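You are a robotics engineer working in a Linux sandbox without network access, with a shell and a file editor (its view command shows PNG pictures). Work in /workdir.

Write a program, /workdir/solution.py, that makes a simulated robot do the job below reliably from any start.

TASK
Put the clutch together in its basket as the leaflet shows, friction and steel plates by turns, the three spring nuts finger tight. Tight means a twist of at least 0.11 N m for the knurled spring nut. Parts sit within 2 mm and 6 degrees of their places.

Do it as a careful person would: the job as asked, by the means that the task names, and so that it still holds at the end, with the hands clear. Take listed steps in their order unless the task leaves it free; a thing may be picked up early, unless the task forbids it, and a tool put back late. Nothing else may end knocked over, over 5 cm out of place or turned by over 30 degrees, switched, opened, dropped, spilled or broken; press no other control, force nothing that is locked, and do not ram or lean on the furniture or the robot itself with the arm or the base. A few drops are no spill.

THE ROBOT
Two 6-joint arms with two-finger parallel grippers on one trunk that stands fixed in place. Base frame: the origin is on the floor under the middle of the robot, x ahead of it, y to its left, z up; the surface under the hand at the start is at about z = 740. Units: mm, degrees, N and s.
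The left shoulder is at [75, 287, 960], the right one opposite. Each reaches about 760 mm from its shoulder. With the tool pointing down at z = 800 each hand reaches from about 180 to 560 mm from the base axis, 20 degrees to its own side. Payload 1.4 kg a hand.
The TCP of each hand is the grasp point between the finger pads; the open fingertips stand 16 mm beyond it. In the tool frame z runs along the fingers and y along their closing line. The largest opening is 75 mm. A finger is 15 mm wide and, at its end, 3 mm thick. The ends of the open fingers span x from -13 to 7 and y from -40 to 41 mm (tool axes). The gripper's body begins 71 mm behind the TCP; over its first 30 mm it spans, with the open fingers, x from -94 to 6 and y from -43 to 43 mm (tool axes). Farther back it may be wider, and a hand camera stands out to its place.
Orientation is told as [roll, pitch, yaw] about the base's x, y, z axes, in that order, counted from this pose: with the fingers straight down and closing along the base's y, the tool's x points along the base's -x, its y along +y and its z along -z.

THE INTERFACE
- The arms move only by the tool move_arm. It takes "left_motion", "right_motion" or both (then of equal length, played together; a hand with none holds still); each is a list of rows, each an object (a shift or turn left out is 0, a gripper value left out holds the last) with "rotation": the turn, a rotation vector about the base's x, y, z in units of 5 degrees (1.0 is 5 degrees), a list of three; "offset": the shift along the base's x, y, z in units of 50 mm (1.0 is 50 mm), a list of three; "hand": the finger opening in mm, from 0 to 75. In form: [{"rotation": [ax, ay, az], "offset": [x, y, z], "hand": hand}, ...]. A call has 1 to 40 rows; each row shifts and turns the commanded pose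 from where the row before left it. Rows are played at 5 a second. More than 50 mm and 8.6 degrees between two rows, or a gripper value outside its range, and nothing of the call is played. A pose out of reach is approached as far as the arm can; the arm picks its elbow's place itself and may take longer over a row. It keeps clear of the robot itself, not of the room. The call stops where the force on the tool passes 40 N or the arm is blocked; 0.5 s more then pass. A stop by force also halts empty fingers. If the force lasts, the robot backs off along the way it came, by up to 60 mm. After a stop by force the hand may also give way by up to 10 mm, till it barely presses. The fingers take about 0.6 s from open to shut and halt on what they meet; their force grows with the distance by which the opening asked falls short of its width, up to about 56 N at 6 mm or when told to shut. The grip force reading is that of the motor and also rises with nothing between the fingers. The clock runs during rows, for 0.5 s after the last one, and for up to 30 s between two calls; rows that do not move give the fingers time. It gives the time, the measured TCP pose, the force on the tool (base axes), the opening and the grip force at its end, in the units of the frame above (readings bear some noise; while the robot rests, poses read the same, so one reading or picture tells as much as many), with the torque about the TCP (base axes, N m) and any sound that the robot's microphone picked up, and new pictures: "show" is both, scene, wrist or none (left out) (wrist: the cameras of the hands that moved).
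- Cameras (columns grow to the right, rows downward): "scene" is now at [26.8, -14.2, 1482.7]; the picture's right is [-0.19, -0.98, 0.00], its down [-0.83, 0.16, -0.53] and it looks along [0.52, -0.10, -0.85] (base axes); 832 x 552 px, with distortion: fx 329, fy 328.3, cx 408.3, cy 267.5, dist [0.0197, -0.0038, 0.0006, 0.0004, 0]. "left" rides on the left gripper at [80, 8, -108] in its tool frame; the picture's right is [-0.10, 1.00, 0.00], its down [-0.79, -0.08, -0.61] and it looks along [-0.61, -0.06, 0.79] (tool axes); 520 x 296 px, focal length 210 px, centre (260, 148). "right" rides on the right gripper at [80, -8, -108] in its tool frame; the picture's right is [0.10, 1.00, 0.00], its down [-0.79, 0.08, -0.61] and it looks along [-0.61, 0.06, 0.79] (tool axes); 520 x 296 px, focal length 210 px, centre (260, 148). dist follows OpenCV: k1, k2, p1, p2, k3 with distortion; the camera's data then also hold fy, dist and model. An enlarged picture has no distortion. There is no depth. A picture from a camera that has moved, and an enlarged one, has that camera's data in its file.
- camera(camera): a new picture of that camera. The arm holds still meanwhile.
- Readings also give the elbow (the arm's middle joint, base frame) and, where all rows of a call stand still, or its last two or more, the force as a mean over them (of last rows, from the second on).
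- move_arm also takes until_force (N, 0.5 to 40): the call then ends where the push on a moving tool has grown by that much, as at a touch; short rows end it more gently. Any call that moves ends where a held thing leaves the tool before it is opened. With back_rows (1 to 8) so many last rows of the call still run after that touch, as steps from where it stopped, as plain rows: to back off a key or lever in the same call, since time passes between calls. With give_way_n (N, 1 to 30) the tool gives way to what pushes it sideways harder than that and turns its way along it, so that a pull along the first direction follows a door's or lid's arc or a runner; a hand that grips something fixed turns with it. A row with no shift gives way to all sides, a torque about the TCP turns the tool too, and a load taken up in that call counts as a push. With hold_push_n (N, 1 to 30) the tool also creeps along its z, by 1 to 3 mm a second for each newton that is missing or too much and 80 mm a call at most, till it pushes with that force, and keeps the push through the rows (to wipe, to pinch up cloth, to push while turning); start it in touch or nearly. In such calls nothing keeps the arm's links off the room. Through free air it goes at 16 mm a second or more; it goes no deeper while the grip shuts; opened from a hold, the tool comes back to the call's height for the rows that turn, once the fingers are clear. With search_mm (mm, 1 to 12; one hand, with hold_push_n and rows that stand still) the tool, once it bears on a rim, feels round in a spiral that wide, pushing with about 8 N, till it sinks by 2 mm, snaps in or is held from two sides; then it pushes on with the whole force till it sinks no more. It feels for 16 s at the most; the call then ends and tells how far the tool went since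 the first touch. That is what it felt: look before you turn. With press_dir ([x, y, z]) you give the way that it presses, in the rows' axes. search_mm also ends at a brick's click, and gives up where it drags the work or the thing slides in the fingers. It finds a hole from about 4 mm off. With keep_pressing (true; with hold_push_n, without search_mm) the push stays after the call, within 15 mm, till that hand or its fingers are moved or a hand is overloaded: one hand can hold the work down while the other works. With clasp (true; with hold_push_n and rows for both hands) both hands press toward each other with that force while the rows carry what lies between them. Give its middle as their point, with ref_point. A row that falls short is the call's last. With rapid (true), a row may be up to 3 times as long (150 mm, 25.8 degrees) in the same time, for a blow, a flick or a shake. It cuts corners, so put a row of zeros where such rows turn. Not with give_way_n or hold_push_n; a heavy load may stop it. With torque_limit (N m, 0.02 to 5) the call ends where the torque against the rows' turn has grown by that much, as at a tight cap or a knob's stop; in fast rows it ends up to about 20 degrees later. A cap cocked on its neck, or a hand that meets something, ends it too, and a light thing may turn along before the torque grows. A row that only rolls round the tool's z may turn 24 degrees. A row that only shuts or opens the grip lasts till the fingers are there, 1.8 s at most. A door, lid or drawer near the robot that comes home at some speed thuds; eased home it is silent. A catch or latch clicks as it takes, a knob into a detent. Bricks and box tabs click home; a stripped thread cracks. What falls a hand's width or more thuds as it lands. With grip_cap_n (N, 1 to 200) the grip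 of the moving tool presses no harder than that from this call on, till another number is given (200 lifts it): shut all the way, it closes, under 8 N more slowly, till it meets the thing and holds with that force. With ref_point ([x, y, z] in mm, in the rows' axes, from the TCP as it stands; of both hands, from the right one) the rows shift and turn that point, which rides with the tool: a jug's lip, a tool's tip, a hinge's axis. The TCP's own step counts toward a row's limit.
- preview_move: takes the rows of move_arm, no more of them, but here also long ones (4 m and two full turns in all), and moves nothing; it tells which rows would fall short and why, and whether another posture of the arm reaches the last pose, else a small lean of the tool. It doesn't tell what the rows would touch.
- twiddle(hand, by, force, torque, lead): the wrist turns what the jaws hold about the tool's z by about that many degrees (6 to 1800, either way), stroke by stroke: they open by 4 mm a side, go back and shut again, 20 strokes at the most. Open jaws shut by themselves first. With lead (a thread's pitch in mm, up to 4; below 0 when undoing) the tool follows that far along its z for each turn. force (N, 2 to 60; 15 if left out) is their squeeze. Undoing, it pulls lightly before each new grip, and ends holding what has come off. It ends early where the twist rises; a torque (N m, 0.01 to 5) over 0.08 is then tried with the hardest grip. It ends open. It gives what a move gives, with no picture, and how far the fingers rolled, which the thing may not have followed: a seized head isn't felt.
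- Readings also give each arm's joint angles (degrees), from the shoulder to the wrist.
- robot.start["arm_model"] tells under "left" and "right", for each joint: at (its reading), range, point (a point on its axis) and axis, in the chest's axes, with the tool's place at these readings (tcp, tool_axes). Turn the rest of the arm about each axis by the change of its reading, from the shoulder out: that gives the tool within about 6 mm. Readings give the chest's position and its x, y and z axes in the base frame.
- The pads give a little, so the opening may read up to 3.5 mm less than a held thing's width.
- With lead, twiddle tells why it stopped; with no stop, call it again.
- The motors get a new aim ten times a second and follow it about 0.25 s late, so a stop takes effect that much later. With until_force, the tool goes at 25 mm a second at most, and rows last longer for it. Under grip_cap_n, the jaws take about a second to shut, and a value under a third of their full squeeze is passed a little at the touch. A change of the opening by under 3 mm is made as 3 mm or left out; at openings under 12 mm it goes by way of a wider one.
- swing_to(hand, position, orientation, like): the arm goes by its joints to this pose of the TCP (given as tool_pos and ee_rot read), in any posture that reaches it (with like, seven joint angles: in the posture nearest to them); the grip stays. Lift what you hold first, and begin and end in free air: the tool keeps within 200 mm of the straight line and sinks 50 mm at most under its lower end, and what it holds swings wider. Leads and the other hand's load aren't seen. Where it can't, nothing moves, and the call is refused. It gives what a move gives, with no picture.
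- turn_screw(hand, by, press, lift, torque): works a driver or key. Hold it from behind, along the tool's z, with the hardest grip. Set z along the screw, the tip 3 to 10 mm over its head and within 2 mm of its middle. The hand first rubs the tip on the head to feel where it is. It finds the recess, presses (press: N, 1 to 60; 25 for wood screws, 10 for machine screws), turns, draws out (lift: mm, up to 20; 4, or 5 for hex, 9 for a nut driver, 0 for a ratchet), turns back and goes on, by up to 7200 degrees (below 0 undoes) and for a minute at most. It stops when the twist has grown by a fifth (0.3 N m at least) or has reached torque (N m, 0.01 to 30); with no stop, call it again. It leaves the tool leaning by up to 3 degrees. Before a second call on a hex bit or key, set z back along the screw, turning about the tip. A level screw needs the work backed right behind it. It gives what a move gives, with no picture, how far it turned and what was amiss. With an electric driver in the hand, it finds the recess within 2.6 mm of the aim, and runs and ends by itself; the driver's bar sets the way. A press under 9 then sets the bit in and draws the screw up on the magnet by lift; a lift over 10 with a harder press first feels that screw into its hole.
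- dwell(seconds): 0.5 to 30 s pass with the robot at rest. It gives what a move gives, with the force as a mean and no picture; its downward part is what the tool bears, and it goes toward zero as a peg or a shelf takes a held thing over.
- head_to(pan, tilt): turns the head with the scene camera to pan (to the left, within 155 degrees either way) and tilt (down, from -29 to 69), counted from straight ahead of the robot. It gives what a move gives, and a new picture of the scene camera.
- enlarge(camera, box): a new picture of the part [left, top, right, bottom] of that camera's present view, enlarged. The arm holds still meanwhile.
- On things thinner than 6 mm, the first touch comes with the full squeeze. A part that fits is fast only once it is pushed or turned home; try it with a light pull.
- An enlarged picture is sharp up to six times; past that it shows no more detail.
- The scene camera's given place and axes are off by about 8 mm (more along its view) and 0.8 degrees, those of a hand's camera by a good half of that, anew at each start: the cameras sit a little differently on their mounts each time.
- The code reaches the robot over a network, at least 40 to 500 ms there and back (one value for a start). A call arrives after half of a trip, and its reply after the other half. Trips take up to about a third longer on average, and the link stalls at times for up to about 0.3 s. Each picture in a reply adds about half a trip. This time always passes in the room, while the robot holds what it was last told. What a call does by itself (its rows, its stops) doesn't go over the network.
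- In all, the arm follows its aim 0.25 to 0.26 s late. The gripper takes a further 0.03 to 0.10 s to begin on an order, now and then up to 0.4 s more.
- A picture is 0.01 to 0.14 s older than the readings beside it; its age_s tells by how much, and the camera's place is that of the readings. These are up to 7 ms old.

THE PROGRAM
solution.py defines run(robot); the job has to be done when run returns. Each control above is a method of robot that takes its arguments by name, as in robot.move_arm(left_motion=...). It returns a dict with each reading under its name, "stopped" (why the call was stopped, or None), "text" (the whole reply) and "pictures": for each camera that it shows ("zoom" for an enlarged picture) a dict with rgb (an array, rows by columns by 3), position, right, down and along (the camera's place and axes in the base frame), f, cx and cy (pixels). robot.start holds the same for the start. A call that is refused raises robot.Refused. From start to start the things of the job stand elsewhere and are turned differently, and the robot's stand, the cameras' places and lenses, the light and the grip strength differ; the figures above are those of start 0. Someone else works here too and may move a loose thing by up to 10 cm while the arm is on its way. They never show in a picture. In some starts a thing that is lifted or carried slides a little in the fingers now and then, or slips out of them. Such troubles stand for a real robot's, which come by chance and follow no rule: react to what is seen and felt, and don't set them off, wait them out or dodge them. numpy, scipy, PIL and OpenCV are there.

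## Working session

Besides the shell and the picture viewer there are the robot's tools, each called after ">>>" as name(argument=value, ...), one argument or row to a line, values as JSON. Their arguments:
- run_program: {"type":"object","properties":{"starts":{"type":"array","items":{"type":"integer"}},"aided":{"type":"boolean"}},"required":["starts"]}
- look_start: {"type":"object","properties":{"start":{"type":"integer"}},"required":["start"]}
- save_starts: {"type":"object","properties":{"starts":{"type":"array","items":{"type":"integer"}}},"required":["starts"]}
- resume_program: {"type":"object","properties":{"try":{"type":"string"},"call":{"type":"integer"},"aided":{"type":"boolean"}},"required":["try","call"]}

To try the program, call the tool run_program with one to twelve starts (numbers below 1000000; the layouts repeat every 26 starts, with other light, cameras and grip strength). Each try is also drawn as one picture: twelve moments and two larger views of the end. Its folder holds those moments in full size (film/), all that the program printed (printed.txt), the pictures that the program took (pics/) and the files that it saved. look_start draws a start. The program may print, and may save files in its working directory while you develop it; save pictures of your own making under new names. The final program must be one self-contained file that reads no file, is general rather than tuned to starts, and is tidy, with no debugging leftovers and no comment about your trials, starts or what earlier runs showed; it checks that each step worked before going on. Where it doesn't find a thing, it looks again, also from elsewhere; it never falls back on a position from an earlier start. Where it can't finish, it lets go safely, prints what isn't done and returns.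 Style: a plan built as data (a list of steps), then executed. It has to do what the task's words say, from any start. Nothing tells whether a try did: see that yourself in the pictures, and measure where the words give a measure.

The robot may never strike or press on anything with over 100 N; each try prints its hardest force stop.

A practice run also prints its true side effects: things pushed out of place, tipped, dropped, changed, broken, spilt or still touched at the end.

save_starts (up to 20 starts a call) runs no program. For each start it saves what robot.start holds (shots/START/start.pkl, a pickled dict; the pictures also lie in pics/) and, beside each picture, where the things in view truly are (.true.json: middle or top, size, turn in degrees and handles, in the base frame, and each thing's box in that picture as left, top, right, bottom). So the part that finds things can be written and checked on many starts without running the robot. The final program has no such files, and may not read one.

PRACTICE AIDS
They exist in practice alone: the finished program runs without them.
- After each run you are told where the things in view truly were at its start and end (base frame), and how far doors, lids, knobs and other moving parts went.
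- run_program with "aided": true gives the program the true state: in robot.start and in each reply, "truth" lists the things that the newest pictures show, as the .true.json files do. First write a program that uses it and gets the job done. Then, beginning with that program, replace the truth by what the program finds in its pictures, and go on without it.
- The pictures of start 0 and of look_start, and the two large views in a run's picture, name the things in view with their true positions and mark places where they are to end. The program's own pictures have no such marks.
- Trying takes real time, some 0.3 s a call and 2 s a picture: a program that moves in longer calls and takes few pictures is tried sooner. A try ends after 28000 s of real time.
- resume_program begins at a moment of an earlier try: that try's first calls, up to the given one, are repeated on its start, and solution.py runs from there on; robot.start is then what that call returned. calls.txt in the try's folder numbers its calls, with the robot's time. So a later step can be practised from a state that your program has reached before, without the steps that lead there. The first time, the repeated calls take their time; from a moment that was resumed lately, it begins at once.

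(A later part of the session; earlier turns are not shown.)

```bash
cd /workdir && cat src/f_*.py src/g_*.py src/h_*.py
```

```text
# --------------------------------------------------------------------------------------------------------- work cell

class Part(Link):
    def __init__(self, belief, kind, parent, T, sigma):
        super().__init__(belief, parent, inv(parent.T) @ T, sigma, SHAPES[kind])
        self.kind = kind


class Spring(Part):
    """How its wire is turned about the axis is sought in each picture, and kept out of the frame that the hands go by."""
    phase = 0.0

    def absorb(self, step):
        self.phase += step[5]
        super().absorb(step * [1, 1, 1, 1, 1, 0])

    def seen_from(self, other):
        T, rates = super().seen_from(other)
        return T @ upright(yaw=self.phase), rates

    def fit(self, view, links, screens):
        self.shape = SHAPES['patch' if isinstance(view, RedView) else 'spring']
        if isinstance(view, RedView):
            return super().fit(view, links, screens)
        self.loosen([0, 0, 0, 0, 0, 20])
        fits = {}
        for self.phase in range(0, 360, 60):
            fits[self.phase] = super().fit(view, links, screens)
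        self.phase = max(fits, key=lambda phase: fits[phase].score)
        return fits[self.phase]


class Cell:
    """The robot, its cameras and the parts, with all that is believed about them."""
    SEEN, SURE = 0.3, 0.42

    def __init__(self, robot):
        self.robot, self.belief = robot, Belief()
        self.board = Link(self.belief, None, frame(UP * BOARD), [0, 0, 6, 0, 0, 0])
        self.arms = [Arm(robot, self.belief, side) for side in ('left', 'right')]
        self.lens = robot.start['pictures']['scene']
        self.head = Link(self.belief, None, told_frame(self.lens), np.zeros(6))
        self.scene = Link(self.belief, self.head, np.eye(4), [8, 8, 12, 0.7, 0.7, 0.7])
        self.parts, self.basket, self.arm = [], None, self.arms[0]

    def add(self, kind, T, sigma, parent=None):
        self.parts.append((Spring if kind == 'spring' else Part)(self.belief, kind, parent or self.board, T, sigma))
        return self.parts[-1]

    def remove(self, part):
        self.parts.remove(part)
        self.belief.dismiss(part)

    def all(self, kind):
        return [p for p in self.parts if p.kind == kind]

    def loose(self, kinds=KINDS):
        return [p for p in self.parts if p.kind in kinds and p.parent is self.board]

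    def off_board(self, points):
        """How far points lie outside the board's outline; below 0 inside."""
        return (np.abs(put(inv(self.basket.T), points)[..., :2] - BOARD_MIDDLE) - BOARD_HALF).max(-1)

    def ground(self, points):
        """The height of the board, or beside it of the table, under these points."""
        return self.board.place[2] - BOARD_THICKNESS * (self.off_board(points) > 0.5)

    def zoom(self, arm, points, margins):
        """An enlarged picture of these points, by the arm's camera or, with no arm, by the scene camera."""
        camera, lens, name = (arm.camera, arm.lens, arm.side) if arm else (self.scene, self.lens, 'scene')
        size, points = np.array(lens['rgb'].shape[1::-1]), put(inv(camera.T), points)
        scale = lens['f'] / np.maximum(points[:, 2:], 40)
        uv, slack = points[:, :2] * scale + [lens['cx'], lens['cy']], np.reshape(margins, (-1, 1)) * scale
        low, high = np.clip((uv - slack).min(0), 0, size), np.clip((uv + slack).max(0), 0, size)
        half = size / 2 * np.clip(((high - low) / size).max(), 1 / 6, 1)
        middle = np.clip((low + high) / 2, half, size - half)
        box = [int(round(v)) for v in (*(middle - half), *(middle + half))]
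        shot = self.robot.enlarge(camera=name, box=box)['pictures']['zoom']
        f, centre = np.array([shot['f'], shot.get('fy', shot['f'])]), np.array([shot['cx'], shot['cy']]) - 0.5
        return View(shot['rgb'], f, centre, camera)

    def picture(self, arm, links):
        """An enlarged picture that holds these links, wherever they may be."""
        camera = arm.camera if arm else self.scene
        points = [put(link.T, link.shape.outline(put(inv(link.T), camera.place))[0]) for link in links]
        return self.zoom(arm, np.vstack(points), np.repeat([4 + 2 * link.doubt(camera) for link in links], [len(p) for p in points]))

    def fit(self, view, links):
        near = [p for p in self.parts if p.kind != 'peg' and any(norm(p.place - link.place) < 150 for link in links)]
        return links[0].fit(view, links, near + [arm.hand for arm in self.arms])

    def find(self, view, links, widen=None):
        """Fits the links to the view, learns from those that are found there, and tells whether the first one is.

        Where that one fits worse than it should, widen() allows for more, which stands if it makes the fit better."""
        first, fit = links[0], self.fit(view, links)
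        if widen and fit.scores.get(first, 0) < max(self.SURE, 0.85 * first.score):
            cov = self.belief.cov.copy()
            widen()
            wider = self.fit(view, links)
            if wider.scores.get(first, 0) > fit.scores.get(first, 0) + 0.06:
                fit = wider
            else:
                self.belief.cov = cov
        fit.seen = {i: seen for i, seen in fit.seen.items() if fit.scores[links[i]] >= self.SEEN}
        if 0 in fit.seen:
            first.score = fit.scores[first]
            fit.commit()
        return 0 in fit.seen

    def turn_head(self, pan, tilt):
        picture = self.robot.head_to(pan=float(pan), tilt=float(tilt))['pictures']['scene']
        self.head.hang(None, told_frame(picture), [1.5, 1.5, 1.5, 0.2, 0.2, 0.2])

    def park(self, arm):
        side = np.sign(arm.foot[1])
        rest = frame([260, side * 470, BOARD + 240], tool_axes(side * 35, 0))
        if norm(arm.hand.place - rest[:3, 3]) > 60:
            arm.travel(rest)

    def use(self, arm):
        """Parks the other arm, or with no arm both."""
        for other in self.arms:
            if other is not arm:
                self.park(other)
        self.arm = arm or self.arm


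def hand_at(tip, heading, tilt):
    """The hand's frame that has the leading corner of the fingertips at tip."""
    axes = tool_axes(heading, tilt)
    return frame(tip - axes @ TIP, axes)


# ----------------------------------------------------------------------------------------------------------- finding

Guess = collections.namedtuple('Guess', 'kind T sigma parent bonus', defaults=(None, 0.0))


def leans(*angles):
    """Axes that lean by these angles to all sides, about eight degrees apart."""
    return [tipped(a, toward) @ rotation(-UP * toward) for a in angles for toward in np.arange(0, 360, 480 / max(a, 1))]


class Finding(Cell):
    """Finding parts of which nothing is known yet."""
    REGION = (-320, 190), (-480, 480)

    def rate(self, view, guess):
        """How well a guess can be fitted, how much of it is in sight, and where the fit puts it."""
        part = self.add(*guess[:4])
        fit = self.fit(view, [part])
        self.remove(part)
        return fit.score + guess.bonus, fit.shares.get(part, 0), view.camera.T @ fit.frame(0)

    def best(self, view, guesses, in_sight=0.5):
        """The score and the guess that fit best, and where the fit puts it. Guesses that are mostly hidden count less."""
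        rated = [(self.rate(view, guess), guess) for guess in guesses]
        return max(((score * min(1, share / in_sight), guess, T) for (score, share, T), guess in rated), key=lambda r: r[0])

    def adopt(self, view, guess):
        part = self.add(*guess[:4])
        if self.find(view, [part]):
            return part
        self.remove(part)
        return None

    def sweep(self, view, kind, places, axes):
        """Slides a part's big circles over the view, round each of the places. Gives scores and frames, best first."""
        circles = [s.edges()[1] for s in SHAPES[kind].solids if type(s) is Round and s.r > 25]
        points, along = (np.vstack(a)[::len(circles) + 1] for a in zip(*circles))
        back, found = inv(view.camera.T), []
        for place in places:
            middle, reach = view.shown(place), 50 * view.scale(place)
            for R in axes if view.within(middle, 0) and reach < 150 else ():
                T = back @ frame(place, R)
                score, shift = view.slide(*view.normals(put(T, points), along @ T[:3, :3].T), reach)
                k = np.unravel_index(score.argmax(), score.shape)
                found.append((float(score[k]), kind, frame(view.hit(middle + shift[k], place[2]), R)))
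        return sorted(found, key=lambda f: -f[0])

    def region(self, step, heights=(0,)):
        """Places all over the board and the table round it."""
        xs, ys = (np.linspace(low, high, int(2 + (high - low) / step)) for low, high in self.REGION)
        return put(self.basket.T, list(itertools.product(xs, ys, heights)))

    def find_basket(self, arm):
        places = np.array(list(itertools.product(range(300, 861, 80), range(-400, 401, 80), [BOARD])), float)
        view, sites = self.zoom(arm, places, 30), []
        for _, _, T in self.sweep(view, 'basket', places, [np.eye(3)]):
            if len(sites) < 5 and all(apart(T[:3, 3], site) > 40 for site in sites):
                sites.append(T[:3, 3])
        for site in sites:
            view = self.zoom(arm, [site + UP * 25], 100)
            score, guess, _ = self.best(view, [Guess('basket', upright(site, yaw), [6, 6, 0, 0.2, 0.2, 7]) for yaw in (0, -15, 15)])
            self.basket = self.adopt(view, guess) if score > self.SURE else None
            if self.basket:
                for x, y in PEGS:
                    self.add('peg', self.basket.T @ frame([x, y, 0]), np.zeros(6), self.basket)
                return True
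        return False

    def support(self, kind, place):
        """How high a part would lie at a place."""
        rails = self.all('rails')
        if kind in RINGS and (not rails or any(apart(place, r.place) < 25 for r in rails)):
            return self.board.place[2] + SHAPES['rails'].height
        return self.ground(place)

    def postures(self, view, kind, T, yaws):
        """Guesses for a big part that is shown at T: as it is given there, and lying flat."""
        flat = view.hit(view.shown(T[:3, 3]), self.support(kind, T[:3, 3]))
        guesses = [Guess(kind, T @ upright(yaw=yaw), [6, 6, 8, 4, 4, 8]) for yaw in yaws]
        return guesses + [Guess(kind, upright(flat, yaw_of(T) + yaw), [4, 4, 0.3, 0.3, 0.3, 8], None, 0.04) for yaw in yaws if lean(T) < 10]

    def find_big(self, arm, view, missing, axes, heights):
        """Looks for the missing plates and hub wherever their circles show, and tells by a closer picture what lies there."""
        kinds = [kind for kind in +missing if kind not in SMALL]
        proposals = [p for kind in kinds for p in self.sweep(view, kind, self.region(80, heights), axes)]
        tried = []
        for _, _, site in sorted(proposals, key=lambda p: -p[0]):
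            place, left = site[:3, 3], sum(missing[kind] for kind in kinds)
            if left <= 0 or len(tried) >= 7 + 2 * len(kinds):
                break
            known = tried + [p.place for p in self.loose() if p.kind not in SMALL] + [self.basket.place + UP * z for z in (30, 55)]
            if any(norm(view.shown(place) - view.shown(other)) < 22 * view.scale(place) for other in known):
                continue
            tried.append(place)
            close = self.zoom(arm, [place + UP * 12], 72)
            rough = [self.best(close, self.postures(close, kind, site, [0])) for kind in KINDS if kind not in SMALL]
            fine = [self.best(close, self.postures(close, guess.kind, T, range(0, KINDS[guess.kind].period, 15)))
                    for score, guess, T in rough if score > max(0.25, 0.8 * max(r[0] for r in rough))]
            score, guess, _ = max(fine, key=lambda f: f[0], default=(0, None, None))
            if score > self.SURE and missing[guess.kind] > 0 and self.adopt(close, guess):
                missing[guess.kind] -= 1

    def stances(self, view, kind, uv):
        """Guesses for a spring or nut that is shown at uv: standing, leaning or lying."""
        shape = SHAPES[kind]
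        middle, radius, guesses = UP * shape.height / 2, shape.solids[0].r, []
        place = view.hit(uv, self.board.place[2] + middle[2])
        floor, doubt = self.ground(place), 0.3 if abs(self.off_board(place)) > 14 else 5.0
        for plate in self.all('pressure plate'):
            top = plate.place[2] + 4.1
            if apart(view.hit(uv, top + middle[2]), plate.place) < 54:
                floor, doubt = top, 1.0
        for angle, toward in [(0, 0)] + [(40, a) for a in range(0, 360, 60)] + [(90, a) for a in range(0, 180, 30)]:
            R = tipped(angle, toward)
            place = view.hit(uv, floor + middle[2] * R[2, 2] + radius * abs(R[2, 0]))
            sigma = {0: [4, 4, doubt, 0.3, 0.3, 0], 40: [4, 4, 4, 15, 15, 0], 90: [doubt, 4, 4, 13, 0.5, 0]}[angle]
            guesses.append(Guess(kind, frame(place - R @ middle, R), sigma, None, {0: 0.05, 40: -0.03, 90: 0.0}[angle]))
        return guesses

    def find_small(self, arm, view, missing, kind):
        """Looks for the missing springs or nuts where their colour is densest, and fits them to a closer picture."""
        height, (rows, columns) = SHAPES[kind].height, np.indices(view.rgb.shape[:2])
        colour = tint(view.rgb, kind)
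        outline = view.shown(put(self.basket.T, [(x, y, height) for x in np.linspace(*self.REGION[0], 9) for y in np.linspace(*self.REGION[1], 17)]))
        colour *= cv2.fillConvexPoly(np.zeros_like(colour), cv2.convexHull(np.clip(outline, -1e4, 1e4).astype('i4')), 1)

        def blank(point):
            u, v = view.shown(point)
            colour[np.hypot(columns - u, rows - v) < 12 * view.scale(point)] = 0
        for hub, angle in itertools.product([h for h in self.all('hub') if h.parent is self.basket], THREE):
            for z in (32, 42, 52):
                blank(put(hub.T, polar(STUD_CIRCLE, angle, z)))
        for part in self.loose([kind]):
            blank(put(part.T, UP * height / 2))
        for _ in range(missing[kind] + 4):
            dense = cv2.GaussianBlur(colour, (0, 0), 5 * view.scale(view.hit(view.centre, BOARD)))
            uv = np.array(np.unravel_index(dense.argmax(), dense.shape))[::-1]
            if missing[kind] <= 0 or dense.max() < 0.12:
                break
            guesses = self.stances(view, kind, uv)
            middle = put(guesses[0].T, UP * height / 2)
            blank(middle)
            close = self.zoom(arm, [middle], 30)
            close = RedView(close, middle) if kind == 'spring' else close
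            score, guess, T = self.best(close, guesses)
            fresh = all(norm(put(T, UP * height / 2) - put(p.T, UP * height / 2)) > 11 for p in self.all(kind))
            if score > self.SURE + 0.06 and fresh and self.adopt(close, guess):
                missing[kind] -= 1
                blank(put(T, UP * height / 2))

    def survey(self, arm, wanted, kinds=KINDS):
        """Looks over the board for those of the wanted parts that are not known yet."""
        missing = collections.Counter({kind: wanted[kind] - len(self.loose([kind])) for kind in kinds})
        view = self.zoom(arm, self.region(200), 10)
        self.find_big(arm, view, missing, leans(0, 8), [5])
        self.find_big(arm, view, missing, leans(0, 8, 16, 24, 32), [10, 50])
        for kind in SMALL:
            self.find_small(arm, view, missing, kind)


# ----------------------------------------------------------------------------------------------------- grip planning

Grip = collections.namedtuple('Grip', 'frame width opening cost')
Move = collections.namedtuple('Move', 'cost part arm grip flip seat')
TILTS = (10, 20, 28, 35, 41, 46, 50, 54, 58)


def pinch(middle, heading, tilt, depth, back=0.0):
    """The hand's frame that has middle between the pads, the fingertips reaching so far below it."""
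    slope, height = math.tan(abs(tilt) * DEG), min(depth, 6.0)
    ahead = (min(height / slope, 12 * math.cos(tilt * DEG)) - height * slope) / 2 + back
    corner = TIP if tilt > 0 else np.array([Fingers.BACK[-1], 0, TIP[2]])
    axes = tool_axes(heading, tilt)
    return frame(np.array(middle) - polar(ahead * np.sign(tilt), heading, depth) - axes @ corner, axes)


@functools.lru_cache(maxsize=None)
def grips_of(kind):
    """The ways to hold a part, in its own frame, the best first."""
    grips = []
    for tilt in TILTS + (-20, -36) * (kind in SMALL):
        cost = ((tilt - 25) / 20) ** 2
        if kind == 'hub':
            grips += [Grip(pinch(polar(11.25 if k % 2 else -11.25, 60 * k, 30), 60 * k, tilt, 6), 48, 60, cost) for k in range(6)]
        elif kind in RINGS:
            spans = {'friction plate': ((41.5, 54), (41.5, 59.9)), 'steel plate': ((37.75, 54), (33.75, 54))}[kind]
            for angle, side, (depth, extra) in itertools.product(range(0, 360, 30), (-90, 90), ((5, 0), (3, 4), (1, 8))):
                inner, outer = spans[angle in SIX]
                site = polar((inner + outer) / 2, angle, 1)
                grips.append(Grip(pinch(site, angle + side, tilt, depth), outer - inner, outer - inner + 10, cost + extra))
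        else:
            width, height = {'pressure plate': (15.9, 15), 'spring': (15, 16.5), 'nut': (18, 9)}[kind]
            for heading, slack, back in itertools.product(range(0, 360, 15), (12, 6), (0, 4.5)):
                grips.append(Grip(pinch(UP * height, heading, tilt, 6, back), width, width + slack, cost + (12 - slack) / 3 + back / 2))
    return sorted(grips, key=lambda grip: grip.cost)


def toward(grip):
    """The level direction from a part's axis to where it is gripped."""
    return unit(put(grip.frame, TIP) * [1, 1, 0])


def stationed(rise, dip, grip):
    """A part's frame so far over its place, its side opposite the grip dipping."""
    return frame(UP * rise, rotation(-dip * np.cross(UP, toward(grip))))


class Planner:
    """Rates poses of the hands by reach and by clearance."""
    BLOCKED = 30.0
    CROWDING = {0.0: BLOCKED, 0.5: 4.0, 1.5: 1.5, 3.0: 0.5, 6.0: 0.0}

    def __init__(self, cell, part):
        self.cell, self.part, self.known = cell, part, {}
        self.others = [(p.shape, p.place, inv(p.T)) for p in cell.parts if p is not part]

    @staticmethod
    def strain(arm, T):
        """How hard a pose is for the arm; infinite when it is out of reach."""
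        swing = wrap(bearing(T[:3, 1]) - 90 - bearing(T[:3, 3] - arm.foot))
        if abs(swing) > 85 or abs(T[2, 1]) > 0.45 or apart(put(T, UP * -150), arm.foot) > 650:
            return math.inf
        q, miss = arm.solve(T, arm.ready(T))
        room = np.minimum(q - arm.chain.range[:, 0], arm.chain.range[:, 1] - q).min()
        if miss > 0.5 or room < 6 or q[2] < 27:
            return math.inf
        return (swing / 45) ** 2 + (max(0, 50 - q[2]) / 14) ** 2 + (max(0, 18 - room) / 8) ** 2

    def crowding(self, T, width, itself=None):
        """How near the hand comes to the ground, to the other parts and, where its frame is given, to the part itself."""
        points = put(T, Fingers.skin(round(width)))
        room = (points[:, 2] - self.cell.ground(points)).min()
        if room < -0.8:
            return math.inf
        near = [(shape, back) for shape, place, back in self.others if apart(place, T[:3, 3]) < shape.size + 170]
        near += [] if itself is None else [(self.part.shape, inv(itself))]
        return max(0.0, 2 - room) * 1.5 + sum(self.CROWDING[shape.clearance(put(back, points))] for shape, back in near)

    def cost(self, arm, T, width, itself=None):
        key = (arm.side, *np.round(T[:3].ravel(), 1))
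            self.known[key] = self.strain(arm, T)
        if self.known[key] < math.inf and (key, width) not in self.known:
            self.known[key, width] = self.crowding(T, width, itself)
        return self.known[key] + self.known.get((key, width), 0.0)

    def move(self, seats, rise, dip, limit, whim):
        """The best way to bring the part to a station over one of the seats, if any costs less than limit.

        A spring or nut that has toppled may end either way up. Whim blurs the costs, so that other ways get tried."""
        part, best, rng = self.part, None, np.random.default_rng(int(10 * whim))
        flips = [np.eye(4)] + [frame(UP * part.shape.height, tipped(180, 0))] * (part.kind in SMALL)
        for grip, flip, arm in itertools.product(grips_of(part.kind), flips, self.cell.arms):
            start, cost = part.T @ flip, grip.cost + whim * rng.random()
            if cost < limit and lean(start) < 120 and lean(start @ grip.frame) > 110:
                cost += self.cost(arm, start @ grip.frame, grip.opening, start)
                for seat in seats if cost < limit else ():
                    total = cost + self.cost(arm, seat @ stationed(rise + 1.5, dip, grip) @ grip.frame, grip.width + 3)
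                    if total < limit:
                        limit, best = total, Move(total, part, arm, grip, flip, seat)
        return best

    def spots(self, step):
        """Free places on the board where the part can be laid down, each with its yaws so many degrees apart."""
        cell, part = self.cell, self.part
        if part.kind in RINGS:
            places = [rails.place + UP * rails.shape.height for rails in cell.all('rails')]
        else:
            places = put(cell.basket.T, list(itertools.product(range(-190, 51, 30), range(-330, 331, 30), [0])))
        others = [p for p in cell.parts if p is not part and not (p.kind == 'rails' and part.kind in RINGS)]
        free, room = [], 12 if part.kind in SMALL else -8
        for place in sorted(places, key=lambda p: apart(p, part.place) + 2 * abs(p[0] - 400)):
            if all(apart(place, p.place) > p.shape.size + part.shape.size + room for p in others):
                free += [place] * all(apart(place, other) > 80 for other in free)
        return [upright(place, yaw) for place in free[:4] for yaw in range(0, 360, step)]
```

```bash
cd /workdir && cat src/i_*.py src/j_*.py src/k_*.py
```

```text
# ---------------------------------------------------------------------------------------------------------- handling

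class Handling(Finding):
    """Looking, taking, setting in and laying down."""
    FINE, COARSE = np.array([0.8, 0.8, 1.5, 1.0, 1.0, 0.8]), np.array([1.2, 1.2, 0.9, 1.5, 1.5, 1.5])
    PADS, EMPTY = np.array([1.0, 0.0, 12.0]), 8.0

    @property
    def landmarks(self):
        return [self.basket] + [hub for hub in self.all('hub') if hub.parent is self.basket]

    def sight(self, arm, links):
        """Finds what the hand holds, and then the links, with the arm's camera."""
        def widen():
            arm.hand.loosen([3] * 3 + [0.6] * 3)
            if links[0] is not self.basket:
                links[0].loosen([3, 3, 1, 1, 1, 5])
        held = arm.held
        if held and arm.width < self.EMPTY:
            raise Mishap(f'the {held.kind} has slipped out of the fingers')
        arm.hand.loosen([0.6] * 3 + [0.1] * 3)
        if held:
            held.loosen([0.15] * 3 + [0.3] * 3)
            if not self.find(self.picture(arm, [held]), [held], lambda: held.jostle(self.PADS, [2.5, 0.7, 2.5, 3, 11, 3])):
                raise Mishap(f'the {held.kind} is not seen in the hand')
        if links and not self.find(self.picture(arm, links), links, widen):
            raise Mishap(f'the {links[0].kind} is not seen where it was')

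    def shaken(self, arm, links):
        """Allows for what a touch may have shifted."""
        arm.hand.loosen([1.5] * 3 + [0.3] * 3)
        for link in links:
            link.loosen([0.05, 0.05, 0, 0, 0, 0.02] if link is self.basket else [0.3, 0.3, 0.1, 0.2, 0.2, 1.5])

    @staticmethod
    def steer(arm, link, goal, tolerance, allowed=1.2):
        """Trims the arm, by its readings alone, till a link that rides on the hand is at goal."""
        for _ in range(4):
            if norm(gap(link.T, goal) / tolerance) > allowed:
                arm.trim(link.T, goal, tolerance)

    def align(self, arm, link, goal, tolerance, watch, rounds):
        """Brings a link that rides on the hand to goal(), by turns of looking at the watched links and trimming."""
        for attempt in range(rounds):
            self.sight(arm, watch)
            if norm(gap(link.T, goal()) / tolerance) < 1.4 * (1 + 0.15 * attempt):
                return
            self.steer(arm, link, goal(), tolerance, 1.2 * (1 + 0.15 * attempt))
        if norm(gap(link.T, goal()) / tolerance) > 5:
            raise Mishap(f'the {arm.side} hand does not get to where it should')

    def hover(self, arm, part, grip):
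        """Takes a close look at a part from over the grip, a frame in the part's. Tells how far to rise to clear it."""
        above = put(part.T, part.shape.edges[0])[:, 2].max() - put(part.T @ grip.frame, TIP)[2] + 4
        goal = part.T @ grip.frame
        self.use(arm)
        arm.travel(frame(polar(-25, bearing(goal[:3, 1]) - 90, above + 45)) @ goal, grip.opening)
        self.sight(arm, [part])
        return above

    def descend(self, arm, part, grip, above):
        """Brings the open fingers round the part."""
        def goal(height=0.0):
            T = part.T @ grip.frame
            return raised(T, max(height, self.ground(put(T, TIP)) + 1 - put(T, TIP)[2]))
        arm.glide(goal(above), pace=15)
        self.align(arm, arm.hand, lambda: goal(above), self.COARSE * [1, 1, 2, 1, 1, 1], [part], 3)
        arm.glide(goal(), pace=5)
        self.align(arm, arm.hand, goal, self.COARSE, [part], 3)
        if goal(-5)[2, 3] > goal()[2, 3] - 0.5:
            arm.feel(raised(goal(), -2), TIP, 1.5, 0.0, 0.0, 10)

    def take(self, move):
        """Grips the part and lifts it, unless a close look shows that it has to be taken otherwise."""
        _, part, arm, grip, flip, _ = move
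        turned_grip = grip._replace(frame=flip @ grip.frame)
        above = self.hover(arm, part, turned_grip)
        if Planner(self, part).crowding(part.T @ turned_grip.frame, grip.opening) >= Planner.BLOCKED:
            return False
        self.descend(arm, part, turned_grip, above)
        arm.grip(0)
        if not -3.2 < arm.width - grip.width < 1.2:
            raise Mishap(f'the fingers did not close on the {part.kind}')
        local = inv(arm.hand.T) @ part.T @ flip
        local[1, 3] = inv(grip.frame)[1, 3]
        part.hang(arm.hand, local, [1, 0.7, 1, 2.5, 2.5, 2.5])
        arm.held = part
        arm.lift(40)
        self.sight(arm, [])
        return True

    def work_down(self, arm, grip, station):
        """Works the held part down to a station, a function that gives its frame there. Tells whether it got there."""
        part, kind, drift = arm.held, KINDS[arm.held.kind], np.zeros(6)
        probes = np.outer(kind.probes, toward(grip))

        def there():
            return (put(part.T, probes) - put(station(), probes))[:, 2].max() < 0.9
        for _ in range(kind.rounds):
            if there():
                break
            arm.feel(moved(station(), -drift) @ inv(part.local), part.local[:3, 3], kind.press, kind.reach, kind.twist)
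            self.shaken(arm, self.landmarks)
            self.sight(arm, self.landmarks)
            drift += 0.5 * gap(station(), part.T) * [1, 1, 0, 0, 0, 1]
        return there()

    def set_in(self, arm, grip, stations):
        """Brings the held part over its place and works it in; if it catches, it is lifted and lined up anew."""
        part = arm.held
        arm.travel(raised(stations[0](), 25) @ inv(part.local))
        self.sight(arm, self.landmarks)
        for _ in range(KINDS[part.kind].tries):
            slid = norm(gap(inv(grip.frame), part.local) / [4, 4, 4, 6, 6, 6]) > 1
            if slid and Planner(self, part).cost(arm, raised(stations[-1](), 2) @ inv(part.local), grip.width) >= Planner.BLOCKED:
                raise Mishap(f'the {part.kind} has slid in the fingers')
            arm.glide(stations[0]() @ inv(part.local), pace=6)
            self.align(arm, part, stations[0], self.FINE, self.landmarks, 4)
            if all(self.work_down(arm, grip, station) for station in stations[1:]):
                return
            arm.relax()
        if part.kind not in RINGS:
            raise Mishap(f'the {part.kind} does not go in')

    def let_go(self, arm, parent):
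        part, arm.held = arm.held, None
        part.hang(parent, inv(parent.T) @ part.T, [2, 2, 1, 1, 1, 2])
        arm.relax()
        arm.grip(arm.width + 5.5)
        arm.lift()

    def lay_down(self, arm):
        """Sets the held part down at the free spot that is handiest, till it stands."""
        part, planner = arm.held, Planner(self, arm.held)
        here = upright([*part.place[:2], self.ground(part.place)], yaw_of(part.T))
        spot = min(planner.spots(15), key=lambda T: planner.cost(arm, raised(T, 1.5) @ inv(part.local), arm.width + 4), default=here)
        arm.travel(raised(spot, 20) @ inv(part.local))
        arm.glide(raised(spot, 5) @ inv(part.local), pace=6)
        self.steer(arm, part, raised(spot, 5), self.COARSE)
        arm.feel(raised(spot, -3) @ inv(part.local), part.local[:3, 3], 1.5, 0.0, 0.0, 14)
        self.let_go(arm, self.board)

    def clear(self):
        """Frees the working hand after a mishap: it lays down what it still holds, opens and rises."""
        arm = self.arm
        for _ in range(4):
            with contextlib.suppress(Mishap, self.robot.Refused):
                if arm.held and arm.width > self.EMPTY:
                    arm.lift()
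                    self.lay_down(arm)
                else:
                    arm.grip(min(75, arm.width + 6))
                    arm.lift(np.clip(Arm.CRUISE + 20 - arm.hand.place[2], 10, 60))
                break
        if arm.held:
            self.remove(arm.held)
            arm.held = None

    def rub(self, part, seat):
        """Works a plate that hangs over its seat to and fro under a fingertip, where it stands highest."""
        planner, options, watch = Planner(self, part), [], self.landmarks + [part]
        for angle, arm, tilt, swing in itertools.product(range(0, 360, 30), self.arms, TILTS[1::2], (-35, 0, 35)):
            spot = polar(46, angle, part.shape.height)
            tip, heading = put(part.T, spot), bearing(part.place - arm.foot) + swing
            cost = planner.cost(arm, hand_at(tip - UP * 2, heading, tilt), 2) + ((tilt - 25) / 20) ** 2 - 2 * tip[2]
            options.append((cost, arm, spot, heading, tilt))
        _, arm, spot, heading, tilt = min(options, key=lambda o: o[0])

        def touch(shift):
            return hand_at(put(part.T, spot) + shift, heading, tilt)
        self.use(arm)
        arm.travel(touch(UP * 35), 0)
        self.sight(arm, watch)
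        arm.glide(touch(UP * 3), pace=8)
        self.align(arm, arm.hand, lambda: touch(UP * 3), self.COARSE, watch, 2)
        way = (put(seat, spot) - put(part.T, spot)) * [1, 1, 0]
        if norm(way) > 3:
            arm.feel(touch(-UP), TIP, 1.5, 0.0, 0.0, 8)
            drag = [touch(way * share - UP) for share in np.linspace(0, 1, int(3 + norm(way)))]
            arm.drive(arm.track(drag), pushes=1.5 * (Arm.DRAG * unit(way) - UP), touching=True)
        arm.feel(touch(way - UP), TIP, 1.5, 2.2, 0.0, 36)
        arm.relax()
        arm.lift()


# -------------------------------------------------------------------------------------------------------------- nuts

class Turning:
    """Runs a nut down and tightens it. The hand has to lean, so it turns about the stud and not about the tool."""
    SWEEP, PITCH, HEIGHT, OPEN, SHUT, PRESS = 28.0, 1.0, 10.0, 25.0, 15.5, 1.5
    SQUEEZE, TIGHT = 50.0, 0.18

    def __init__(self, cell, nut, seat):
        self.cell, self.nut, self.seat = cell, nut, seat
        planner, options = Planner(cell, nut), []
        for arm, tilt, swing in itertools.product(cell.arms, TILTS, range(-50, 51, 10)):
            heading = bearing(nut.place - arm.foot) + swing
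            middle = put(nut.parent.T @ seat, UP * (self.HEIGHT - 2))
            costs = [planner.cost(arm, pinch(middle, heading + turn, tilt, 6), self.OPEN) for turn in (-self.SWEEP, 0, self.SWEEP)]
            options.append((max(costs) + ((tilt - 30) / 20) ** 2, arm, heading, tilt))
        cost, self.arm, self.heading, self.tilt = min(options, key=lambda o: o[0])
        if cost == math.inf:
            raise Mishap('no hand can turn the nut')

    @property
    def rise(self):
        return self.nut.local[2, 3] - self.seat[2, 3]

    def around(self, turn):
        return pinch(self.nut.place + UP * self.HEIGHT, self.heading + turn, self.tilt, 6)

    def look(self, doubt):
        self.cell.shaken(self.arm, self.cell.landmarks)
        self.nut.loosen([0.1, 0.1, doubt, 0.2, 0.2, 0])
        self.cell.sight(self.arm, [self.nut] + self.cell.landmarks)

    def swing_back(self):
        """Brings the open fingers to where a stroke begins."""
        arm = self.arm
        turn = wrap(bearing(arm.hand.T[:3, 1]) - 90 - self.heading)
        if self.SWEEP - turn > 5:
            arm.drive(arm.track(self.around(t) for t in np.linspace(turn, self.SWEEP, int(2 + (self.SWEEP - turn) / 7))))
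        self.cell.steer(arm, arm.hand, self.around(self.SWEEP), np.array([2, 2, 2, 2.5, 2.5, 4]), 1.5)

    def stroke(self):
        """Grips the nut lightly, turns it clockwise, lets go and swings back."""
        arm = self.arm
        arc = arm.track(self.around(turn) for turn in np.linspace(self.SWEEP, -self.SWEEP, 9))
        rows = [(arc[0], self.SHUT, 0)] + [(q, self.SHUT, self.PRESS) for q in arc[1:]] + [(arc[-1], self.SHUT, 0)]
        path, widths, press = zip(*rows, *[(q, self.OPEN, 0) for q in arc[::-1]])
        try:
            arm.drive(path, widths, -np.outer(press, UP))
            self.nut.local = raised(self.nut.local, -min(max(self.rise, 0), self.PITCH * self.SWEEP / 180))
        except Mishap:
            arm.grip(self.OPEN)
            self.look(0.3)
        self.swing_back()

    def twists(self, press):
        """Turns the hand clockwise in steps, and gives after each the twist in N m that the wrist's lag shows."""
        arm = self.arm
        for first, last in itertools.pairwise(np.linspace(self.SWEEP, -self.SWEEP, 5)):
            path = arm.track(self.around(turn) for turn in np.linspace(first, last, 5)[1:])
            arm.drive(path, pushes=-UP * press, touching=True)
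            yield (arm.q - path[-1])[5] * DEG * Arm.STIFFNESS[5] / 1000 / arm.chain.forward(arm.q)[1][5, 5]

    def firm_stroke(self, tare):
        """Turns the nut with a firm grip till the twist shows that it is tight, and tells whether it did."""
        self.arm.grip(0, self.SQUEEZE)
        if abs(self.arm.width - 17) > 2:
            raise Mishap('the fingers did not close on the nut')
        tight = any(twist - idle > self.TIGHT for twist, idle in zip(self.twists(self.PRESS), tare))
        self.arm.relax()
        self.arm.grip(self.OPEN)
        self.swing_back()
        return tight

    def run(self):
        """Runs the nut down while it is seen to sink, then tightens it till two strokes in a row find it tight."""
        cell, arm = self.cell, self.arm
        grip = Grip(inv(self.nut.T) @ self.around(self.SWEEP), 18, self.OPEN, 0)
        cell.descend(arm, self.nut, grip, cell.hover(arm, self.nut, grip))
        stalls = 0
        while self.rise > 0.4 and stalls < 2:
            before, count = self.rise, int(min(6, self.rise / self.PITCH * 180 / self.SWEEP))
            for _ in range(count):
                self.stroke()
            self.look(0.6)
            self.swing_back()
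            stalls = stalls + 1 if before - self.rise < 0.05 * count else 0
        if self.rise > 1.5:
            raise Mishap('the nut does not run down')
        tare, streak = list(self.twists(0.0)), 0
        self.swing_back()
        for _ in range(14):
            streak = streak + 1 if self.firm_stroke(tare) else 0
            self.look(0.2)
            if streak == 2 and self.rise < 1.0:
                return arm.lift()
            self.swing_back()
        raise Mishap('the nut does not get tight')


# ----------------------------------------------------------------------------------------------------------- the job

class Job(Handling):
    """The actions of the plan. Each does one round of work on its step and tells whether the step is done."""
    ROUNDS, MISHAPS = 16, 6
    LOOKS = ((130, 170, 15, 0), (60, 130, 35, 25), (40, 110, 45, -25))

    def __init__(self, robot):
        super().__init__(robot)
        self.gaze = robot.start['head pan, tilt']
        self.todo, self.mishaps = list(PLAN), 0
        self.surveyed, self.begun, self.touched = False, None, False

    def viewpoints(self):
        """Clears the view and gives the camera's arm, or None for the head, for one place to look from after another."""
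        self.use(None)
        yield None
        for arm, y in itertools.product(self.arms, (120, 330)):
            self.use(arm)
            arm.travel(hand_at(np.array([330, y * np.sign(arm.foot[1]), BOARD + 230]), 0, 5), 75)
            yield arm
        self.use(None)
        for pan, tilt in ((25, 0), (-25, 0), (0, 10)):
            self.turn_head(self.gaze[0] + pan, min(68, self.gaze[1] + tilt))
            yield None
        self.turn_head(*self.gaze)

    def look_at_basket(self, arm, back, height, tilt, swing):
        """Looks at the basket from so far before and over it, or from as near to that as the arm reaches."""
        outward = bearing(self.basket.place - arm.foot)
        pose = hand_at(self.basket.place + polar(-back, outward + swing, height), outward + swing, tilt)
        poses = [frame(polar(-inward, outward)) @ pose for inward in range(0, 200, 10)]
        self.use(arm)
        arm.travel(min(poses, key=lambda T: Planner.strain(arm, T) > 3))
        self.sight(arm, self.landmarks)

    def locate(self, step):
        """Finds the basket."""
        if not any(self.find_basket(arm) for arm in self.viewpoints()):
            raise Mishap('the basket is not found')
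        return True

    def calibrate(self, step):
        """Lets each hand look at its fingers and at the basket, to learn how it differs from its readings."""
        for arm in self.arms:
            arm.grip(75)
            self.find(self.picture(arm, [arm.hand]), [arm.hand])
            for look in self.LOOKS:
                self.look_at_basket(arm, *look)
        return True

    def parent_of(self, step):
        return self.landmarks[step.on == 'hub']

    def seat_near(self, step, T):
        """The step's seat in its parent's frame, of its equal turns the one that is nearest to a frame there."""
        period = 1e-3 if step.kind in SMALL else KINDS[step.kind].period
        return upright(step.place, yaw_of(T) - wrap(yaw_of(T), period))

    def inspect(self, arm, step, left_at=None):
        """Looks how the step's part lies in the basket, where it was let go at a frame or has fallen. Gives it, if seen."""
        kind, seat = step.kind, self.parent_of(step).T @ frame(step.place)
        self.shaken(arm, self.landmarks)
        self.sight(arm, self.landmarks)
        shape = SHAPES[kind]
        view = self.zoom(arm, put(seat, np.vstack([shape.edges[0], shape.edges[0] + UP * 15])), 12)
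        top = self.basket.place[2] + KINDS[kind].stations[0][0] - seat[2, 3]

        def guesses(rises, yaws, play, turn):
            return [Guess(kind, raised(seat, rise) @ upright(yaw=yaw), [play, play, 2] + [play / 2 + min(rise / 4, 5)] * 2 + [turn],
                          self.parent_of(step)) for rise in rises for yaw in yaws]
        score, guess = 0.0, None
        if left_at is not None:
            score, guess, _ = self.best(view, guesses(np.arange(0, left_at[2, 3] - seat[2, 3] + 8, 4.0), [0], 0.8, 1.5), 0.1)
        if score < self.SURE:
            yaws = range(0, KINDS[kind].period, 15)
            other = self.best(view, guesses(np.arange(0, top + 2, 5.0), yaws, 4.0 if kind in RINGS else 2.0, 7.0), 0.1)
            guess = other[1] if other[0] > max(self.SURE, score + 0.06) else guess
        part = guess and self.adopt(view, guess)
        if part and part.place[2] < seat[2, 3] - 2.5:
            return self.remove(part)
        return part

    def take_stock(self, step):
        """Finds the loose parts anew. If the one that was being worked on is not among them, it may lie in the basket."""
        for part in self.loose() + [self.begun] * (self.begun in self.parts and self.begun not in self.loose()):
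            self.remove(part)
        wanted, self.begun = collections.Counter(s.kind for s in self.todo), None
        if self.mishaps and step.kind in SMALL and self.arm.hand.place[2] < Arm.CRUISE + 60:
            self.survey(self.arm, wanted, [step.kind])
        for index, arm in enumerate(self.viewpoints()):
            self.survey(arm, wanted, [step.kind] if index else KINDS)
            found = len(self.loose([step.kind]))
            if found < wanted[step.kind] and self.touched and not index:
                nearest = min(self.arms, key=lambda a: apart(a.foot, self.basket.place))
                self.look_at_basket(nearest, *self.LOOKS[1 + self.mishaps % 2])
                self.begun = self.inspect(nearest, step)
            if self.begun or found >= (wanted[step.kind] if self.touched else 1):
                break
        if not self.all('rails'):
            for ring in self.loose(RINGS):
                self.add('rails', upright([*ring.place[:2], self.board.place[2]], yaw_of(self.basket.T)), np.zeros(6))
        self.surveyed = True

    def transfer(self, step, parts):
        """Sets the handiest of the parts in. One that cannot be set in as it lies is laid down anew. Tells if any can."""
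        parent, kind = self.parent_of(step), KINDS[step.kind]
        level = put(inv(self.basket.T) @ parent.T, step.place)[2]
        seats = [parent.T @ upright(step.place, turn) for turn in range(0, 360, kind.period)]
        move = None
        for part in parts:
            limit = move.cost if move else Planner.BLOCKED
            move = Planner(self, part).move(seats, kind.stations[-1][0] - level, kind.stations[-1][1], limit, self.mishaps) or move
        if not move:
            return self.relay(parts)
        arm, seat = move.arm, inv(parent.T) @ move.seat
        if self.take(move):
            self.begun, self.touched = None, True
            stations = [lambda z=z, dip=dip: parent.T @ seat @ stationed(z - level, dip, move.grip) for z, dip in kind.stations]
            self.set_in(arm, move.grip, stations)
            self.begun = move.part
            if step.kind == 'nut':
                self.start_thread(arm)
            self.let_go(arm, parent)
            self.review(step)
        return True

    def relay(self, parts):
        """Takes one of the parts in whichever way it can be taken, and lays it down at a handier spot."""
        for part in parts:
            planner = Planner(self, part)
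            move = planner.move(planner.spots(30), 0.0, 0.0, Planner.BLOCKED, self.mishaps)
            if move:
                if self.take(move):
                    self.begun, self.touched, self.surveyed = None, True, False
                    self.lay_down(move.arm)
                return True
        return False

    def start_thread(self, arm):
        """Gives the held nut its first turn. From then on it is part of the assembly, and is not lifted any more."""
        nut, T, middle = arm.held, arm.hand.T, arm.held.place
        path = arm.track(upright(middle, -turn) @ frame(-middle) @ T for turn in np.linspace(0, 25, 6))
        with contextlib.suppress(Mishap):
            arm.drive(path, pushes=-UP * 2, touching=True)
        nut.local = inv(arm.hand.T) @ upright(middle)

    def review(self, step):
        """Looks how the part lies after it has been worked on."""
        left_at = self.begun.T
        self.remove(self.begun)
        self.begun = self.inspect(self.arm, step, left_at)
        if not self.begun:
            raise Mishap(f'the {step.kind} is not seen in the basket')

    def install(self, step):
        """Brings a part to its seat: sets it in, rubs it home or takes it up again, and screws a nut tight."""
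        if not self.surveyed:
            self.take_stock(step)
        part = self.begun
        if not part:
            if not self.transfer(step, self.loose([step.kind])):
                raise Mishap(f'no {step.kind} is found that can be taken')
            return False
        seat = self.seat_near(step, part.local)
        miss = gap(seat, part.local)
        centred, level = norm(miss[:2]) < 3, lean(part.local) < (7 if step.kind in SMALL else 1.6)
        if step.kind == 'nut' and centred and level and miss[2] < 7.3:
            Turning(self, part, seat).run()
        elif not (centred and level and miss[2] < (2.5 if step.kind == 'spring' else 1.6)):
            rim = self.basket.place[2] + self.basket.shape.height
            inside = step.kind in RINGS and centred and put(part.T, part.shape.edges[0])[:, 2].min() < rim - 2.5
            if inside or not self.transfer(step, [part]):
                if step.kind not in RINGS:
                    raise Mishap(f'the {step.kind} sits wrongly and cannot be taken')
                self.rub(part, part.parent.T @ seat)
                self.review(step)
            return False
        self.begun, self.touched = None, False
        return True

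    def withdraw(self, step):
        """Takes the hands away, and looks whether all that lies on top is still in its place."""
        self.use(None)
        view = self.picture(None, self.landmarks)
        for part in [self.basket] + self.all('pressure plate') + self.all('nut'):
            if not self.find(view, [part], lambda: self.scene.loosen([2] * 3 + [0.1] * 3)):
                raise Mishap(f'the {part.kind} is not seen in its place')
        return True

    def carry_out(self, step):
        """Works on a step till it is done, and tells whether it got done. After a mishap everything is looked for anew."""
        self.mishaps = 0
        for _ in range(self.ROUNDS):
            try:
                if step.action(self, step):
                    return True
            except (Mishap, self.robot.Refused) as mishap:
                print(f'{step.title}: {mishap}')
                self.mishaps, self.surveyed = self.mishaps + 1, False
                self.clear()
                if self.mishaps >= self.MISHAPS:
                    break
        return False


# A part's place is where its underside belongs, in the frame of the basket or of the hub.
Step = collections.namedtuple('Step', 'title action kind on place', defaults=(None, None, None))
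PLAN = [
    Step('find the basket', Job.locate),
    Step('calibrate the hands', Job.calibrate),
    Step('put in the hub', Job.install, 'hub', 'basket', UP * 36),
    Step('put in friction plate 1', Job.install, 'friction plate', 'basket', UP * 40),
    Step('put in steel plate 1', Job.install, 'steel plate', 'hub', UP * 7.3),
    Step('put in friction plate 2', Job.install, 'friction plate', 'basket', UP * 45.3),
    Step('put in steel plate 2', Job.install, 'steel plate', 'hub', UP * 12.6),
    Step('put in friction plate 3', Job.install, 'friction plate', 'basket', UP * 50.6),
    Step('put on the pressure plate', Job.install, 'pressure plate', 'hub', UP * 18.3),
    *[Step(f'put on spring {i}', Job.install, 'spring', 'hub', polar(STUD_CIRCLE, a, 22.4)) for i, a in enumerate(THREE, 1)],
    *[Step(f'screw on nut {i}', Job.install, 'nut', 'hub', polar(STUD_CIRCLE, a, 42.4)) for i, a in enumerate(THREE, 1)],
    Step('withdraw and check', Job.withdraw),
]


def run(robot):
    job = Job(robot)
    while job.todo and job.carry_out(job.todo[0]):
        print(f'Done: {job.todo.pop(0).title}')
    if job.todo:
        with contextlib.suppress(Mishap, robot.Refused):
            job.use(None)
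        print('Not done: ' + '; '.join(step.title for step in job.todo))
```

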